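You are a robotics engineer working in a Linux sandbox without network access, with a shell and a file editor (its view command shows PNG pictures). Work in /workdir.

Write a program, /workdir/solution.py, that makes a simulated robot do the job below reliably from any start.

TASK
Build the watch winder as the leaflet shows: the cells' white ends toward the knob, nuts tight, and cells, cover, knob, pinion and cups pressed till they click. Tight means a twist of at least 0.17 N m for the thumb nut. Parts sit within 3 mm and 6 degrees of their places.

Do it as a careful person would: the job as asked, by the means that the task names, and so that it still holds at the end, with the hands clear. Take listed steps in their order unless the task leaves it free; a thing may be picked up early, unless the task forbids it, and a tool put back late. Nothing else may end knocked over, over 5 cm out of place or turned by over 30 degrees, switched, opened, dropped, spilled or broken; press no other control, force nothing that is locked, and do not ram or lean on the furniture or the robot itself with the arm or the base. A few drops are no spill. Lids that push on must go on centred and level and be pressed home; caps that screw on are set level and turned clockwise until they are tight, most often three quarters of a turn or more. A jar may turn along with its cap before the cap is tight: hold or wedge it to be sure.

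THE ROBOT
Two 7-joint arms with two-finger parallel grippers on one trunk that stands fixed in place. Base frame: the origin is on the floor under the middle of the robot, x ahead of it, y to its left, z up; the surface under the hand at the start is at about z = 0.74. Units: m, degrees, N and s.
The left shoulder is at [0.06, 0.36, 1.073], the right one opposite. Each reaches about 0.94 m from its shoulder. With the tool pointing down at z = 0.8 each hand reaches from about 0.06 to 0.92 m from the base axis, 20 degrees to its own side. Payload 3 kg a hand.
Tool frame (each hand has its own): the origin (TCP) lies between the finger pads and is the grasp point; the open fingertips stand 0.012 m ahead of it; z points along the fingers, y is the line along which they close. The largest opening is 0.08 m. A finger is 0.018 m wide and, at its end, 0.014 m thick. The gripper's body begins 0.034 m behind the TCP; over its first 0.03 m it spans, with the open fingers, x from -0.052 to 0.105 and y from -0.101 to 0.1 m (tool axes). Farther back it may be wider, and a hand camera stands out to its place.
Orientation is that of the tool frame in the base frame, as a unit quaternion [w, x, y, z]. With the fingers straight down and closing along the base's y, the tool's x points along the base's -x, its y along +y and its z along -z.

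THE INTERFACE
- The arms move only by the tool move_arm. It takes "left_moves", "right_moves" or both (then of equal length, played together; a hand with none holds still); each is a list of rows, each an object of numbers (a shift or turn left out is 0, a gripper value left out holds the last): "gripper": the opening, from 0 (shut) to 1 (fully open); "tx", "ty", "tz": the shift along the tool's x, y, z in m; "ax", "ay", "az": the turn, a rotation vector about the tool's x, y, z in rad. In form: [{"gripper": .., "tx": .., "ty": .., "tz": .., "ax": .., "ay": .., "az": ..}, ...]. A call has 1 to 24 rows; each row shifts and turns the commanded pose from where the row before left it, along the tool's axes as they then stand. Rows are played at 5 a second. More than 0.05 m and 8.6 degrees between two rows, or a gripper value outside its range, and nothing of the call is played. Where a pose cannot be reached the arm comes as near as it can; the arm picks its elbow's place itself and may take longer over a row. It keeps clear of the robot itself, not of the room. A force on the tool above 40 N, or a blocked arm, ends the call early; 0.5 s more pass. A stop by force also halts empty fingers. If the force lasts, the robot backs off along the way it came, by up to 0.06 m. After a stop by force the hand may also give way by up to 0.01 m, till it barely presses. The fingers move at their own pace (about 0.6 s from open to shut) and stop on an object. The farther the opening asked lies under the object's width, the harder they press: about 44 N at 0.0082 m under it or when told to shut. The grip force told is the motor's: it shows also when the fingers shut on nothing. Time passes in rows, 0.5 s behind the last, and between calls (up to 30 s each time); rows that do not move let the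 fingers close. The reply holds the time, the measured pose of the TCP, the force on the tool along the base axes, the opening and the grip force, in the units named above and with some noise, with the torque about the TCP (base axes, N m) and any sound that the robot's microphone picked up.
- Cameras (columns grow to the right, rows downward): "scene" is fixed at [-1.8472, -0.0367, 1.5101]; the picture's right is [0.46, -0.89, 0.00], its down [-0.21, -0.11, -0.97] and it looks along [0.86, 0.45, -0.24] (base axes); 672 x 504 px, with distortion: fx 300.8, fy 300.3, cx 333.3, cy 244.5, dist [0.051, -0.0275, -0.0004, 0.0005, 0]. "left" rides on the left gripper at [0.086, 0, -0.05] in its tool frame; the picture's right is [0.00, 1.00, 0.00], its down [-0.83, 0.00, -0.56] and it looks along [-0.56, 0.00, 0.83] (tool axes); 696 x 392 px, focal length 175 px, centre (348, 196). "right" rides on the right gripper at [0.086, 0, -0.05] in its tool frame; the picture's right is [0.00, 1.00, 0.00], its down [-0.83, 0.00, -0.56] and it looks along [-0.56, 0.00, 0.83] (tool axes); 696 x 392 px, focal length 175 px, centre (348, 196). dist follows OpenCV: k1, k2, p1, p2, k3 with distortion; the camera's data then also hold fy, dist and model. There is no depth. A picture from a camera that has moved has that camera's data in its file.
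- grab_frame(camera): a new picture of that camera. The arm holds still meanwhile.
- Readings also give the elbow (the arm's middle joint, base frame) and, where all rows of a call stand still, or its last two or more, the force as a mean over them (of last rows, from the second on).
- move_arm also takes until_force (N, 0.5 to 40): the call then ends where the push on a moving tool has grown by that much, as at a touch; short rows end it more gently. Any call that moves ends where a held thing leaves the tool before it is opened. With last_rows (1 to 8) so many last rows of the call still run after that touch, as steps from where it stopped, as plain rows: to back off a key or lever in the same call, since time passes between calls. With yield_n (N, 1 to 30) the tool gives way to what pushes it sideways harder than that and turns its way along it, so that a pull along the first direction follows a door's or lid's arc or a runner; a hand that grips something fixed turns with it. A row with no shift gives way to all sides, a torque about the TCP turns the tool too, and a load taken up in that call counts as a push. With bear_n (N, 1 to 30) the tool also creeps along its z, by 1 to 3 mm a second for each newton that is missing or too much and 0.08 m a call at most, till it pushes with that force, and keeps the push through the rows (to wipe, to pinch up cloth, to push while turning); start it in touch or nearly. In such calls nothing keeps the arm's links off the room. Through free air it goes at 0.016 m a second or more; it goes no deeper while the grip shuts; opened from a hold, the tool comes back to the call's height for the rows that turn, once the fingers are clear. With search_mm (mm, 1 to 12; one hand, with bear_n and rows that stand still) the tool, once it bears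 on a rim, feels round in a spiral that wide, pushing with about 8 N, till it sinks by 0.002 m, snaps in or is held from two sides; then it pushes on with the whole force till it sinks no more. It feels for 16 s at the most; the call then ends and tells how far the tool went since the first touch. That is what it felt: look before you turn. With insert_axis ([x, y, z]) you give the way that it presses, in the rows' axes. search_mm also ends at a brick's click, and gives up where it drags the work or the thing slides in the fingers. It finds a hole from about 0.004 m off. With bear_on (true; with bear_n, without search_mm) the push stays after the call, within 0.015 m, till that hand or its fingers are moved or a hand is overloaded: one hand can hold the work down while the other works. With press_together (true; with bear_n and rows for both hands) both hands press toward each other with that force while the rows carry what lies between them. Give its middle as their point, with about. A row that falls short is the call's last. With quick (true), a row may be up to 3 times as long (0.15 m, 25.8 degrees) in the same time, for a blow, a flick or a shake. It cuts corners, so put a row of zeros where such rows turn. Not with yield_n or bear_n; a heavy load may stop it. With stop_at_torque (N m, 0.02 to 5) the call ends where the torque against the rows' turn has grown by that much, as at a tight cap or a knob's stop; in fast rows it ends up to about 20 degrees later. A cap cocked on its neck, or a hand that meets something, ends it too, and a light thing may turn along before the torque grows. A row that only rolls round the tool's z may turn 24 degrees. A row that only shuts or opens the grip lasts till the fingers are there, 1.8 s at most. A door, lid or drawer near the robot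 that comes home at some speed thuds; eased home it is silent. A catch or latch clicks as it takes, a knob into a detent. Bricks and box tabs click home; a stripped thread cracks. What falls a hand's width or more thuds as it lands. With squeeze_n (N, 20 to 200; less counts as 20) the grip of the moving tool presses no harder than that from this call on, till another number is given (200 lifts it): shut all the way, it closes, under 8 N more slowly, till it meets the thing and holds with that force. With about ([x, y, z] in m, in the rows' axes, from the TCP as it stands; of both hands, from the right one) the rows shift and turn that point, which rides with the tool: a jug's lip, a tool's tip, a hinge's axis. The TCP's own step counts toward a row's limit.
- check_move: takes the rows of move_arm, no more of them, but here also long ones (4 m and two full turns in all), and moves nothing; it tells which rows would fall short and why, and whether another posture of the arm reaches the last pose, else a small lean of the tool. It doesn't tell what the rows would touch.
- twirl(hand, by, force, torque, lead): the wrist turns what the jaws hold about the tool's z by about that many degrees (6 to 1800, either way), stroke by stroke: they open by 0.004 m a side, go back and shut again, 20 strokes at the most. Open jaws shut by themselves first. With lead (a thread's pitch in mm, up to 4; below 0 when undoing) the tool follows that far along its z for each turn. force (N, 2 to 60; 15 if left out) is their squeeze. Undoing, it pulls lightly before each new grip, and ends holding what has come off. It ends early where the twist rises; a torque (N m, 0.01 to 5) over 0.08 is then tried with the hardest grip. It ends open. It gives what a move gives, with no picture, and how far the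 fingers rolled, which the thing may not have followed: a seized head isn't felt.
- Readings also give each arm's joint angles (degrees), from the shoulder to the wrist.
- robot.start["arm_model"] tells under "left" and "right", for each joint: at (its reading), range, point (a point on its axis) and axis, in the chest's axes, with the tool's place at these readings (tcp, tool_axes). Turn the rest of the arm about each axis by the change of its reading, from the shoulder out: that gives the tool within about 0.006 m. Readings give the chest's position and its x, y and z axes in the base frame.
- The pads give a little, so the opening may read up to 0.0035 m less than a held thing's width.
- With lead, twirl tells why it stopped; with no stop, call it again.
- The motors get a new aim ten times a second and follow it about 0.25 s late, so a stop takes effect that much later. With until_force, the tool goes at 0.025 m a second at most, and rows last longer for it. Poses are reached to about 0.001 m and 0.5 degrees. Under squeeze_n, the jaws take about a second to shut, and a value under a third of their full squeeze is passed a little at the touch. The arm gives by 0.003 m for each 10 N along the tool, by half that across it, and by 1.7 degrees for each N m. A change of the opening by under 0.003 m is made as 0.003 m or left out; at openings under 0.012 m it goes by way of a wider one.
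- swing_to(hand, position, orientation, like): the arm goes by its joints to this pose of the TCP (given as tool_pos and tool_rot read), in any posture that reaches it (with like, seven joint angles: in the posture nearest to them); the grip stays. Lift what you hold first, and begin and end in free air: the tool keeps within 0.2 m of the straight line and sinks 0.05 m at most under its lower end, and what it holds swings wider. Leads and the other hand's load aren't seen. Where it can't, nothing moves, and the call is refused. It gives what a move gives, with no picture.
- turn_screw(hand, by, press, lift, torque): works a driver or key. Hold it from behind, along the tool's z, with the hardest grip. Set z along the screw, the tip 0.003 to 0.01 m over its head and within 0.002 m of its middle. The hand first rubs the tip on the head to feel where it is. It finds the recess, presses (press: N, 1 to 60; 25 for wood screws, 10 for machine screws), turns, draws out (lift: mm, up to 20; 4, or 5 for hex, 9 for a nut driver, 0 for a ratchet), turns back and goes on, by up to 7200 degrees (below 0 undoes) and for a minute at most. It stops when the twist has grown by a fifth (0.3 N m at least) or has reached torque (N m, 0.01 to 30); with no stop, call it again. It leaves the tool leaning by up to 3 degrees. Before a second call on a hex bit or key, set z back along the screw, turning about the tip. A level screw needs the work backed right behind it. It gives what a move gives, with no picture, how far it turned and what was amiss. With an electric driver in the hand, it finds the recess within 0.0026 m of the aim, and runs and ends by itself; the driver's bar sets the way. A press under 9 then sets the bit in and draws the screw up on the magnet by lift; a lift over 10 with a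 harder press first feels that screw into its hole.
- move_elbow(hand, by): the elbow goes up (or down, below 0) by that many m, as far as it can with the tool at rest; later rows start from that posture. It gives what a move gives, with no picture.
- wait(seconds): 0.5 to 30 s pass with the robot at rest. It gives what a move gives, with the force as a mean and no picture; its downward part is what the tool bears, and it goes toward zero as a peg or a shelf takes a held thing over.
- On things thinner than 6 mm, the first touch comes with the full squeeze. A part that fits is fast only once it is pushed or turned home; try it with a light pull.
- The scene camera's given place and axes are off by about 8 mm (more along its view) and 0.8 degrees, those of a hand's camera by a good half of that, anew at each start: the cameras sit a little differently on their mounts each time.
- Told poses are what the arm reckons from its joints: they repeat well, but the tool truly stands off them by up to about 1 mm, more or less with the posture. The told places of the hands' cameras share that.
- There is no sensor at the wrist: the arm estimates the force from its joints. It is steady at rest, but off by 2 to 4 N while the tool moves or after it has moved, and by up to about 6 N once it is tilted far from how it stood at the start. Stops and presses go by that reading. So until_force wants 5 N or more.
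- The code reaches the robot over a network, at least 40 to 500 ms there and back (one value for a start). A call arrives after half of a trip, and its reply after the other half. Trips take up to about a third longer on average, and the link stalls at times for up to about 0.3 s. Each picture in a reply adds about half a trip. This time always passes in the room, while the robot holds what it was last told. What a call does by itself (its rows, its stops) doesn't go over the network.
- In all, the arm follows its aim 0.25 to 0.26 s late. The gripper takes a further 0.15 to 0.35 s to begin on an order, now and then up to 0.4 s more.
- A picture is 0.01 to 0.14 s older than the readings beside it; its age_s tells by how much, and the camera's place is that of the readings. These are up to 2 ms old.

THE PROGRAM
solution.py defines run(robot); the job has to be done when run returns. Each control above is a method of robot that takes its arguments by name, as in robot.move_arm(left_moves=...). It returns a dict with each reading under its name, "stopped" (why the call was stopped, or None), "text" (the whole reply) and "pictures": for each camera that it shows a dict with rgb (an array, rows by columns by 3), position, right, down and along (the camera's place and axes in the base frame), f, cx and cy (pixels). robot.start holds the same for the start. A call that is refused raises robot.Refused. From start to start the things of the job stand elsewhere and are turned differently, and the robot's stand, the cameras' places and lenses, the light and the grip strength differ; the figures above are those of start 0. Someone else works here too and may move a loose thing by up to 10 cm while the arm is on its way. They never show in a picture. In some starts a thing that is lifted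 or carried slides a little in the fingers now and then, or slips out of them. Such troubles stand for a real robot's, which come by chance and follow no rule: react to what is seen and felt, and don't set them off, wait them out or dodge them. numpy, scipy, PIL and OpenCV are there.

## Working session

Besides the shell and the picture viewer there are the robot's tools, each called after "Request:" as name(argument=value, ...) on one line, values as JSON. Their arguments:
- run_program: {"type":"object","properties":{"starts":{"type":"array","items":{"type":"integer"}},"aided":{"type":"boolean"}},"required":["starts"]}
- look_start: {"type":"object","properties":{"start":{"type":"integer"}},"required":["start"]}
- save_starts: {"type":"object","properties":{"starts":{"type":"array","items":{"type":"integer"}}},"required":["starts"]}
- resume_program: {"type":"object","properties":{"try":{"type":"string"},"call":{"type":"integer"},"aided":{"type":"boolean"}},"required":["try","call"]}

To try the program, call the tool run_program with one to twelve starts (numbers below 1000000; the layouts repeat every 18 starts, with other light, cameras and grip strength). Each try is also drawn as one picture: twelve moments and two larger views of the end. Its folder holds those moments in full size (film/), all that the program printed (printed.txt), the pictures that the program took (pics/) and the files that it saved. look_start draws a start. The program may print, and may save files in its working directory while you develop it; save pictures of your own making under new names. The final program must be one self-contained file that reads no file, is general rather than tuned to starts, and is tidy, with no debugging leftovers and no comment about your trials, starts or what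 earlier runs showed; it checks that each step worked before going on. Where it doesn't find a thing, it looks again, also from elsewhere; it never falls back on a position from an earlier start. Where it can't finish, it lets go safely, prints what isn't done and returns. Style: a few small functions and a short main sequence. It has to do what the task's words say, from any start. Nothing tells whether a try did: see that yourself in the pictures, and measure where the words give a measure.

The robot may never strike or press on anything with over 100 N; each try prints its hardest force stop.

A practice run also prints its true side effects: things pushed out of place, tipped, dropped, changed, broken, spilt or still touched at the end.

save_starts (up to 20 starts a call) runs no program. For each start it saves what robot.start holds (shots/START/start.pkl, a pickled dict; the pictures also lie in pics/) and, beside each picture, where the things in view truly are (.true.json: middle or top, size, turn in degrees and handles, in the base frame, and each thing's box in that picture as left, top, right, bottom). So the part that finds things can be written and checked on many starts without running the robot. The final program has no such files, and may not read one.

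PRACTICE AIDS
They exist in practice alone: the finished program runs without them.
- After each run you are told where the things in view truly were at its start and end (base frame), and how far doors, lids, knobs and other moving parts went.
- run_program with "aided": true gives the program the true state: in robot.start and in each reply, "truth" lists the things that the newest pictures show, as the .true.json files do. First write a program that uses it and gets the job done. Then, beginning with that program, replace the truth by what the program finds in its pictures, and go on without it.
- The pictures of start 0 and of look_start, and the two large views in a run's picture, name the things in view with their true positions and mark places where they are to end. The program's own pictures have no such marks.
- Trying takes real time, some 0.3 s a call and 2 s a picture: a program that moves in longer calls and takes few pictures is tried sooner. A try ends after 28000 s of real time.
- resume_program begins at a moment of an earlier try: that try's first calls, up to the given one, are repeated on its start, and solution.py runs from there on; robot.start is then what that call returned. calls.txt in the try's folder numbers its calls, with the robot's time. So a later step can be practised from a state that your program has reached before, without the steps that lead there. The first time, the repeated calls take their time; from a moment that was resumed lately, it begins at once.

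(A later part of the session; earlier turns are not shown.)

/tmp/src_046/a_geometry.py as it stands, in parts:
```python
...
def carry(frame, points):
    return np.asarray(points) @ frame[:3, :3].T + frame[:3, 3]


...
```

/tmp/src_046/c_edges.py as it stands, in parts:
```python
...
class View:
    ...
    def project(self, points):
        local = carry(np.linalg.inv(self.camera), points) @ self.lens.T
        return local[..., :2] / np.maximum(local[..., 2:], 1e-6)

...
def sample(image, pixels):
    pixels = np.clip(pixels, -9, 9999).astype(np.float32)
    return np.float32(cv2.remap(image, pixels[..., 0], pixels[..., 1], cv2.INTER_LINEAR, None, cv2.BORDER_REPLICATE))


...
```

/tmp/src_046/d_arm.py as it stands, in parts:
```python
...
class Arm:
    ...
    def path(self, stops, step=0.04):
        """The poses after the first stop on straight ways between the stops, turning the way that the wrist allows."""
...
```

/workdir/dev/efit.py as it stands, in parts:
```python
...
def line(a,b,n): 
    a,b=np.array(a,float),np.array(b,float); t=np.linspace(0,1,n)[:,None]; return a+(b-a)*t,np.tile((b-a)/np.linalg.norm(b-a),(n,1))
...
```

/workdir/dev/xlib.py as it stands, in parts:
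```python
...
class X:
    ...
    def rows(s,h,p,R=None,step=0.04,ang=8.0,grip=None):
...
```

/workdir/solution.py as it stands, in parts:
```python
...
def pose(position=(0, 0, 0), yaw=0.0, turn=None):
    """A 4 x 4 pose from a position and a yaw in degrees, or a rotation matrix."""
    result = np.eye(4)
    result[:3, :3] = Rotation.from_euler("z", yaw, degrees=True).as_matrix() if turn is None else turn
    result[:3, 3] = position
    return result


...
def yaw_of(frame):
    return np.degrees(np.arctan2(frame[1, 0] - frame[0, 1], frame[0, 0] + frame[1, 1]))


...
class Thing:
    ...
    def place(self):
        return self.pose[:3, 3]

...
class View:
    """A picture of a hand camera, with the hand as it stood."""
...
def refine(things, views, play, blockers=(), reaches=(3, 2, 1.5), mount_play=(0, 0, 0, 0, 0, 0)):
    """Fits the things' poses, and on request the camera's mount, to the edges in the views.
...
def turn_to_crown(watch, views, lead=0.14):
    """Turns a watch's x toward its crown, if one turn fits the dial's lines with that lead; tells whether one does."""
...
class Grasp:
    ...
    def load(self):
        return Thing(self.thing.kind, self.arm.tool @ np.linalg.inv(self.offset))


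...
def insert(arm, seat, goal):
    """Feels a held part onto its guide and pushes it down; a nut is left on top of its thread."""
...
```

```bash
cd /workdir; cat > /tmp/last.py <<'E'
import sys,glob,os,cv2,numpy as np
run=sys.argv[1]; rows=[]
for s in sys.argv[2:]:
    fs=sorted(glob.glob(f'runs/{run}_start{s}/pics/*.png'),key=lambda f:int(os.path.basename(f).split('_')[0]))
    ims=[]
    for f in (fs[-15],fs[-9],fs[-1]):
        im=cv2.imread(f)[20:330,148:548]
        im=cv2.resize(im,None,fx=1.3,fy=1.3,interpolation=cv2.INTER_CUBIC)
        cv2.putText(im,s+' '+os.path.basename(f),(4,16),0,0.55,(0,255,255),1)
        ims.append(im)
    rows.append(np.hstack(ims))
cv2.imwrite('/tmp/last.png',np.vstack(rows))
E
python /tmp/last.py 047 1012 1015 1020; for s in $(seq 1012 1023); do echo -n "$s clicks: "; grep -ci click runs/047_start$s/calls.txt | tr '\n' ' '; echo -n " twirl: "; grep -c twirl runs/047_start$s/calls.txt; done; grep twirl runs/047_start1012/calls.txt | cut -c1-300
```

```text
1012 clicks: 0  twirl: 4
1013 clicks: 0  twirl: 4
1014 clicks: 0  twirl: 4
1015 clicks: 0  twirl: 4
1016 clicks: 0  twirl: 4
1017 clicks: 0  twirl: 4
1018 clicks: 0  twirl: 4
1019 clicks: 0  twirl: 4
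1020 clicks: 0  twirl: 4
1021 clicks: 0  twirl: 4
1022 clicks: 0  twirl: 4
1023 clicks: 0  twirl: 4
772 1254.8 s twirl
778 1271.4 s twirl
908 1467.7 s twirl
914 1486.4 s twirl
```

View /tmp/last.png

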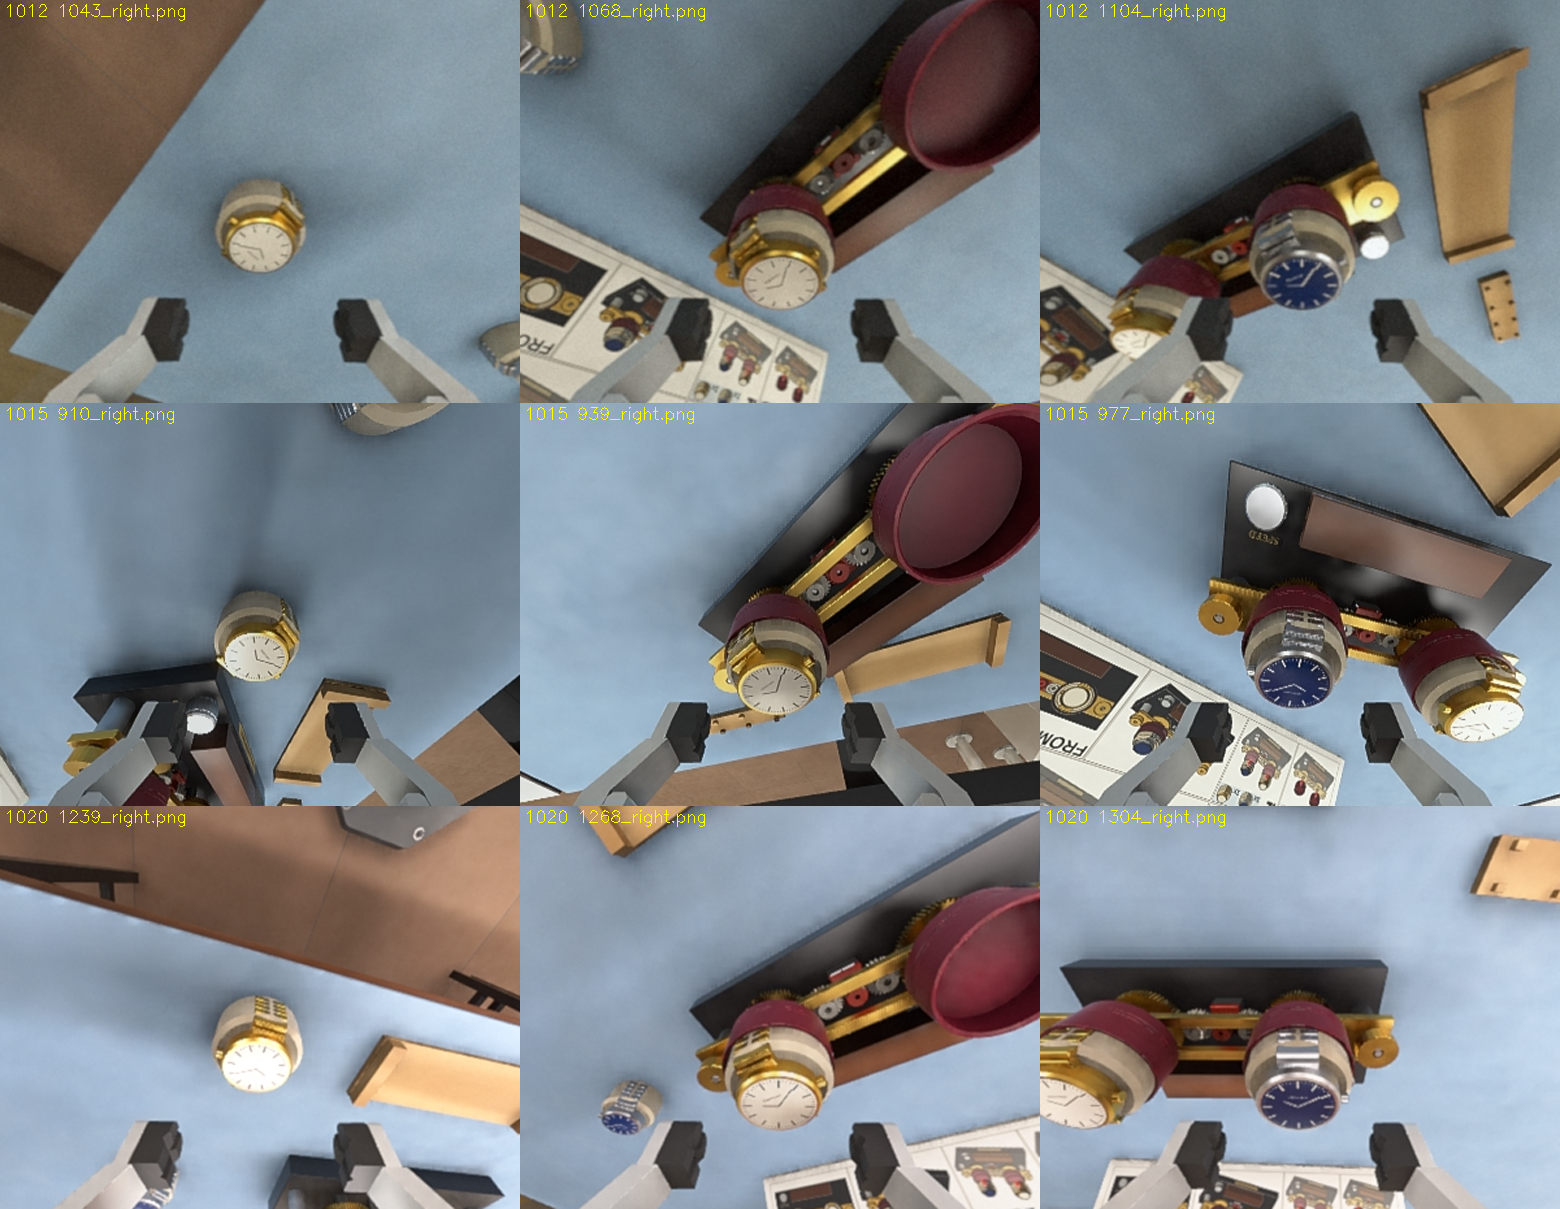

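```bash
cd /workdir; grep -n "def turn_to_crown" -A42 solution.py; sed -n '/^88[0-9] /,$p' runs/047_start1015/calls.txt | tr '\n' ';'; ls runs/047_start1015/pics | grep png | sort -n | tail -10; cat runs/047_start1015/pics/977_right.json
```

```text
648:def turn_to_crown(watch, views, lead=0.14):
649-    """Turns a watch's x toward its crown, if one turn fits the dial's lines with that lead; tells whether one does."""
650-    across, scores = (np.indices((71, 71))[::-1].transpose(1, 2, 0) - 35) / 2, 0
651-    for view in views:
652-        grey = sample(view.image, view.project(carry(watch.pose, np.insert(across, 2, 37, 2) * MM))).sum(2)
653-        lines = (grey - median_filter(grey, 13)) * (1 if watch.kind is SILVER_WATCH else -1)
654-        lines = np.tanh(lines / (2 * lines[np.linalg.norm(across, axis=2) < 15.5].std() + 4))
655-        scores += (sliding_window_view(lines, (65, 65)).reshape(49, -1) @ dial_patterns()).max(0)
656-    yaw = scores.argmax()
657-    clear = scores[yaw] - scores[abs(wrap(np.arange(360) - yaw)) > 15].max() > lead * max(scores[yaw], 7)
658-    watch.pose = watch.pose @ pose(yaw=yaw * clear)
659-    return clear
660-
661-
662-# ---------------------------------------------------------------- finding a part in any pose
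663-
664-def cues(view, layer, known, blur):
665-    """Per pixel: the colour, and the edges that known things do not explain, as vectors at twice their angle."""
666-    slopes = cv2.Sobel(view.image, cv2.CV_32F, 1, 0) + 1j * cv2.Sobel(view.image, cv2.CV_32F, 0, 1)
667-    edges, free = (slopes ** 2).sum(2), np.uint8(layer[..., 3] > 0)
668-    for column, row in np.vstack([outline(thing, view, known)[1] for thing in known]).round().astype(int):
669-        cv2.circle(free, (column, row), 2, 0, -1)
670-    edges *= free / (abs(edges) + 80 ** 2) * blur
671-    colours = layer[..., :3] / (layer[..., 3:] + 1e-30)
672-    return cv2.GaussianBlur(np.dstack([colours, edges.real, edges.imag]), (0, 0), blur)
673-
674-
675-def likeness(kind, turns, middles, pictures):
676-    """How well a kind's colours and outline agree with the pictures of cues, for many poses at once."""
677-    edges, inner = kind.edges, (kind.cloud[::len(kind.cloud) // 30 + 1] - kind.middle) * 0.75
678-    paint = np.tile(kind.patches[0][0], (len(inner), 1))
679-    for colour, solid in kind.patches:
680-        paint[solid.holds(inner + kind.middle, 0)] = colour
681-    paint, total = paint * kind.stress, 0
682-    for view, picture in pictures.items():
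683-        def read(pixels):
684-            columns, rows = np.moveaxis(np.int32(np.clip(pixels + 0.5, 0, np.array(picture.shape[1::-1]) - 1)), -1, 0)
685-            return picture[rows, columns] * view.frames(pixels)[..., None]
686-        colours = read(view.project(inner @ turns.transpose(0, 2, 1) + middles[:, None]))[..., :3] * kind.stress
687-        match = 2 * (colours * paint).sum(2) / (colours ** 2 + paint ** 2).sum(2)
688-        eyes = np.einsum("nji,nj->ni", turns, view.camera[:3, 3] - middles) + kind.middle
689-        first, second = (eyes @ normals.T > (edges[:, :3] * normals).sum(1)
690-                         for normals in (edges[:, 6:9], edges[:, 9:12]))
880 1487.8 s grab_frame;881 1489.1 s move_arm;882 1491.6 s move_arm;883 1491.9 s grab_frame;884 1493.2 s move_arm;885 1496.7 s move_arm;886 1497.0 s grab_frame;887 1498.4 s move_arm;888 1500.0 s move_arm;889 1500.2 s grab_frame;890 1501.5 s move_arm;891 1504.8 s move_arm;892 1505.0 s grab_frame;893 1508.6 s move_arm;894 1509.5 s move_arm;895 1510.5 s move_arm;896 1511.4 s move_arm;897 1512.3 s move_arm;898 1513.3 s move_arm;899 1515.0 s move_arm;900 1516.3 s move_arm;901 1516.5 s grab_frame;902 1517.6 s move_arm;903 1521.7 s move_arm;904 1522.0 s grab_frame;905 1524.0 s move_arm;906 1524.2 s grab_frame;907 1525.3 s move_arm;908 1526.2 s move_arm;909 1527.2 s move_arm;910 1528.1 s move_arm;911 1529.0 s move_arm;912 1531.8 s move_arm;913 1541.9 s move_arm;914 1543.3 s move_arm;915 1546.0 s move_arm;916 1547.7 s move_arm;917 1549.2 s move_arm;918 1549.4 s grab_frame;919 1550.5 s move_arm;920 1551.4 s move_arm;921 1555.6 s move_arm;931_right.png
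939_right.png
942_right.png
945_right.png
948_right.png
951_right.png
960_right.png
963_right.png
965_right.png
977_right.png
{"position": [0.7083, -0.1143, 0.9217], "right": [-0.6387, 0.7693, -0.0152], "down": [0.631, 0.535, 0.5617], "along": [0.4403, 0.3492, -0.8272], "f": 175.3, "cx": 348.0, "cy": 196.0, "age_s": 0.039}
```

```bash
cd /workdir; cat > /tmp/last2.py <<'E'
import sys,glob,os,cv2,numpy as np
fs=sorted(glob.glob('runs/047_start1015/pics/*.png'),key=lambda f:int(os.path.basename(f).split('_')[0]))[-6:]
ims=[]
for f in fs:
    im=cv2.imread(f)[110:370,198:498]
    im=cv2.resize(im,None,fx=1.7,fy=1.7,interpolation=cv2.INTER_CUBIC)
    cv2.putText(im,os.path.basename(f),(4,16),0,0.55,(0,255,255),1)
    ims.append(im)
cv2.imwrite('/tmp/last2.png',np.vstack([np.hstack(ims[:3]),np.hstack(ims[3:])]))
E
python /tmp/last2.py
```

```text
(no output)
```

View /tmp/last2.png

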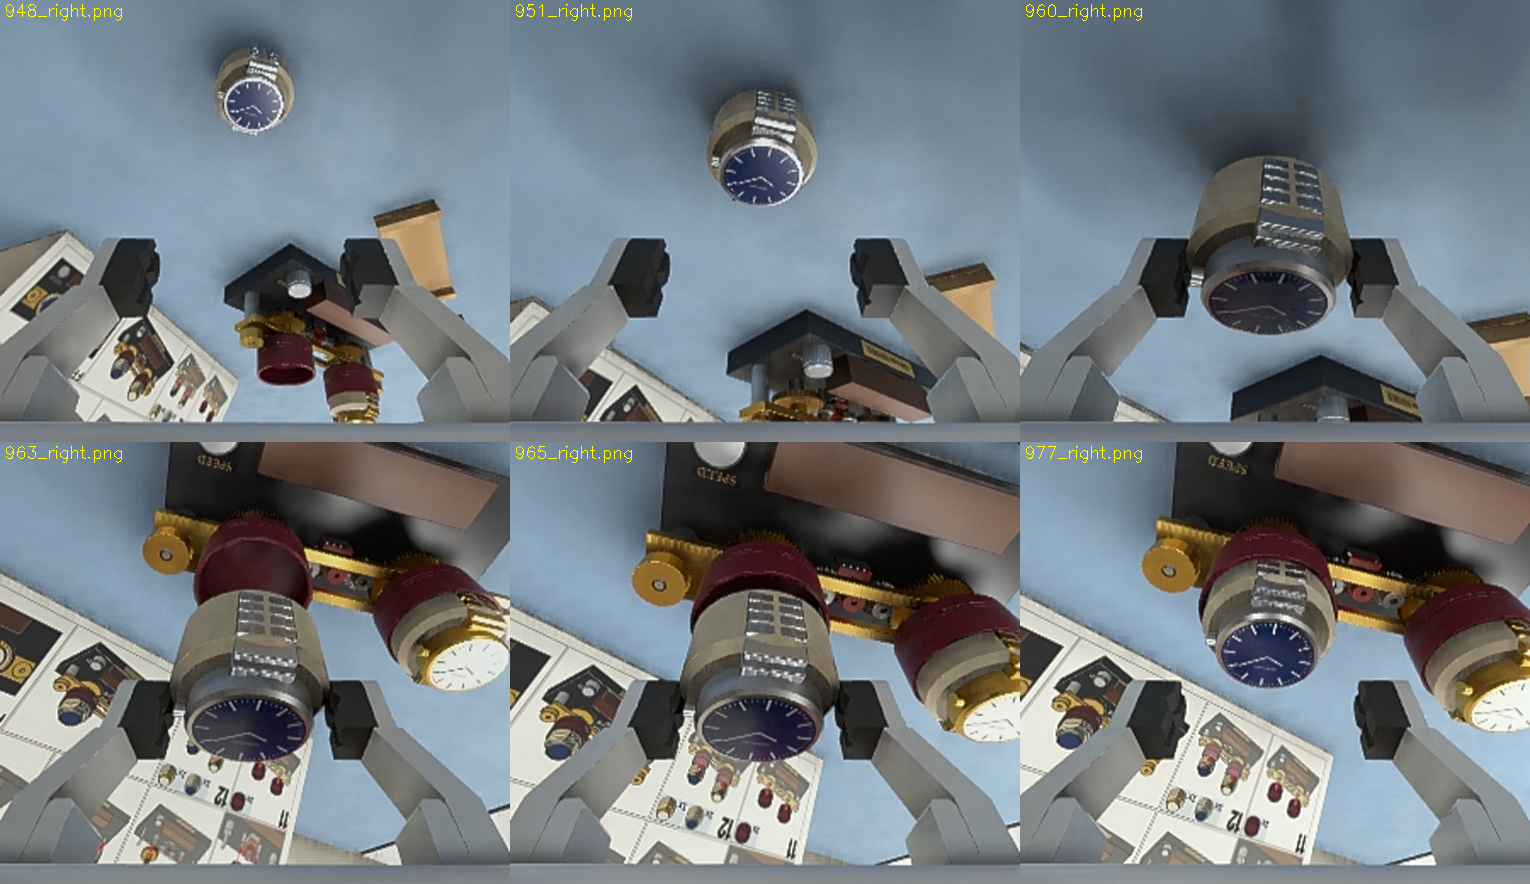

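```bash
cd /workdir; cat > /tmp/wy.py <<'E'
import sys,json,glob,os,types,numpy as np,cv2
sys.path.insert(0,'/workdir')
import solution as S
def view(f,opening):
    d=json.load(open(f[:-4]+'.json')); d['rgb']=cv2.imread(f)[...,::-1].copy()
    R=np.stack([d['right'],d['down'],d['along']],1)
    Rt=np.array([[0,-0.83,-0.56],[1,0,0],[0,-0.56,0.83]]); Rt=S.Rotation.from_matrix(Rt).as_matrix()
    tool=S.pose(d['position'],turn=S.Rotation.from_matrix(R).as_matrix())@np.linalg.inv(S.pose((0.086,0,-0.05),turn=Rt))
    arm=types.SimpleNamespace(tool=tool,opening=opening,mount=np.eye(4))
    return S.View(d,arm)
for n,op in ((963,0.05),(965,0.05),(977,0.062)):
    v=view(f'runs/047_start1015/pics/{n}_right.png',op)
    p=v.tool[:3,3]-(0,0,0.03) if n!=977 else np.array([0.773,-0.064,0.811])
    w=S.Thing(S.SILVER_WATCH,S.pose(p,-65.6))
    a=S.refine([w],[v],(2,2,2,0,0,0),(),(6,4,3,2,1.5))
    c=S.turn_to_crown(w,[v])
    print(n,round(a,2),c,round(S.yaw_of(w.pose),1),w.place.round(4))
E
python /tmp/wy.py; grep -n "def wiggle" -A16 solution.py
```

```text
963 0.37 False -65.6 [ 0.773  -0.0668  0.866 ]
965 0.45 False -65.6 [ 0.7711 -0.0671  0.8402]
977 0.43 True -60.6 [ 0.7744 -0.0647  0.809 ]
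892:    def wiggle(self, goal, search=3):
893-        """Feels round for the way into a hole; returns the height that is left."""
894-        self.play([{}] * 6, bear_n=8, search_mm=search)
895-        return self.tool[2, 3] - goal[2, 3]
896-
897-    def grip(self, opening, squeeze=200):
898-        self.play([{"gripper": opening / 0.08}], squeeze_n=squeeze)
899-
900-    def lift(self, height=0.03):
901-        target = raised(self.tool, height)
902-        if not self.move(target, step=10 * MM):
903-            self.go(target, step=4 * MM)
904-
905-    def let_go(self):
906-        self.grasp = None
907-        self.grip(min(self.opening + 7 * MM, 0.08))
908-        self.lift()
```

```bash
cd /workdir; cat >> /tmp/wy.py <<'E'
print()
tiles=[]
for n,op in ((951,0.062),(960,0.05),(963,0.05),(965,0.05),(977,0.062)):
    v=view(f'runs/047_start1015/pics/{n}_right.png',op)
    p={977:np.array([0.773,-0.064,0.811]),951:np.array([0.693,-0.324,0.74])}.get(n,v.tool[:3,3]-(0,0,0.03))
    w=S.Thing(S.SILVER_WATCH,S.pose(p,-65.6 if n>960 else -39))
    a=S.refine([w],[v],(2,2,2,0,0,0),(),(6,4,3,2,1.5))
    across=(np.indices((300,300))[::-1].transpose(1,2,0)-150)/7*(1,-1)
    t=S.sample(v.image,v.project(S.carry(w.pose,np.insert(across,2,37,2)*S.MM)))[...,::-1].astype(np.uint8).copy()
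    cv2.line(t,(150,0),(150,20),(0,255,0));cv2.line(t,(150,280),(150,300),(0,255,0));cv2.line(t,(0,150),(20,150),(0,255,0));cv2.line(t,(280,150),(300,150),(0,255,0))
    tiles.append(t)
    c=S.turn_to_crown(w,[v],lead=0)
    print(n,round(a,2),c,round(S.yaw_of(w.pose),1),w.place.round(4), round(S.yaw_of(v.tool@S.pose(turn=S.DOWN)),1))
cv2.imwrite('/tmp/wy.png',np.hstack(tiles))
E
python /tmp/wy.py
```

```text
963 0.37 False -65.6 [ 0.773  -0.0668  0.866 ]
965 0.45 False -65.6 [ 0.7711 -0.0671  0.8402]
977 0.43 True -60.6 [ 0.7744 -0.0647  0.809 ]

951 0.64 True -39.0 [ 0.6944 -0.3247  0.7375] 66.0
960 0.53 True -39.0 [ 0.695  -0.3248  0.7587] 66.5
963 0.37 True -123.6 [ 0.773  -0.0668  0.866 ] 39.2
965 0.45 True -131.6 [ 0.7711 -0.0671  0.8402] 39.7
977 0.43 True -60.6 [ 0.7744 -0.0647  0.809 ] 39.7
```

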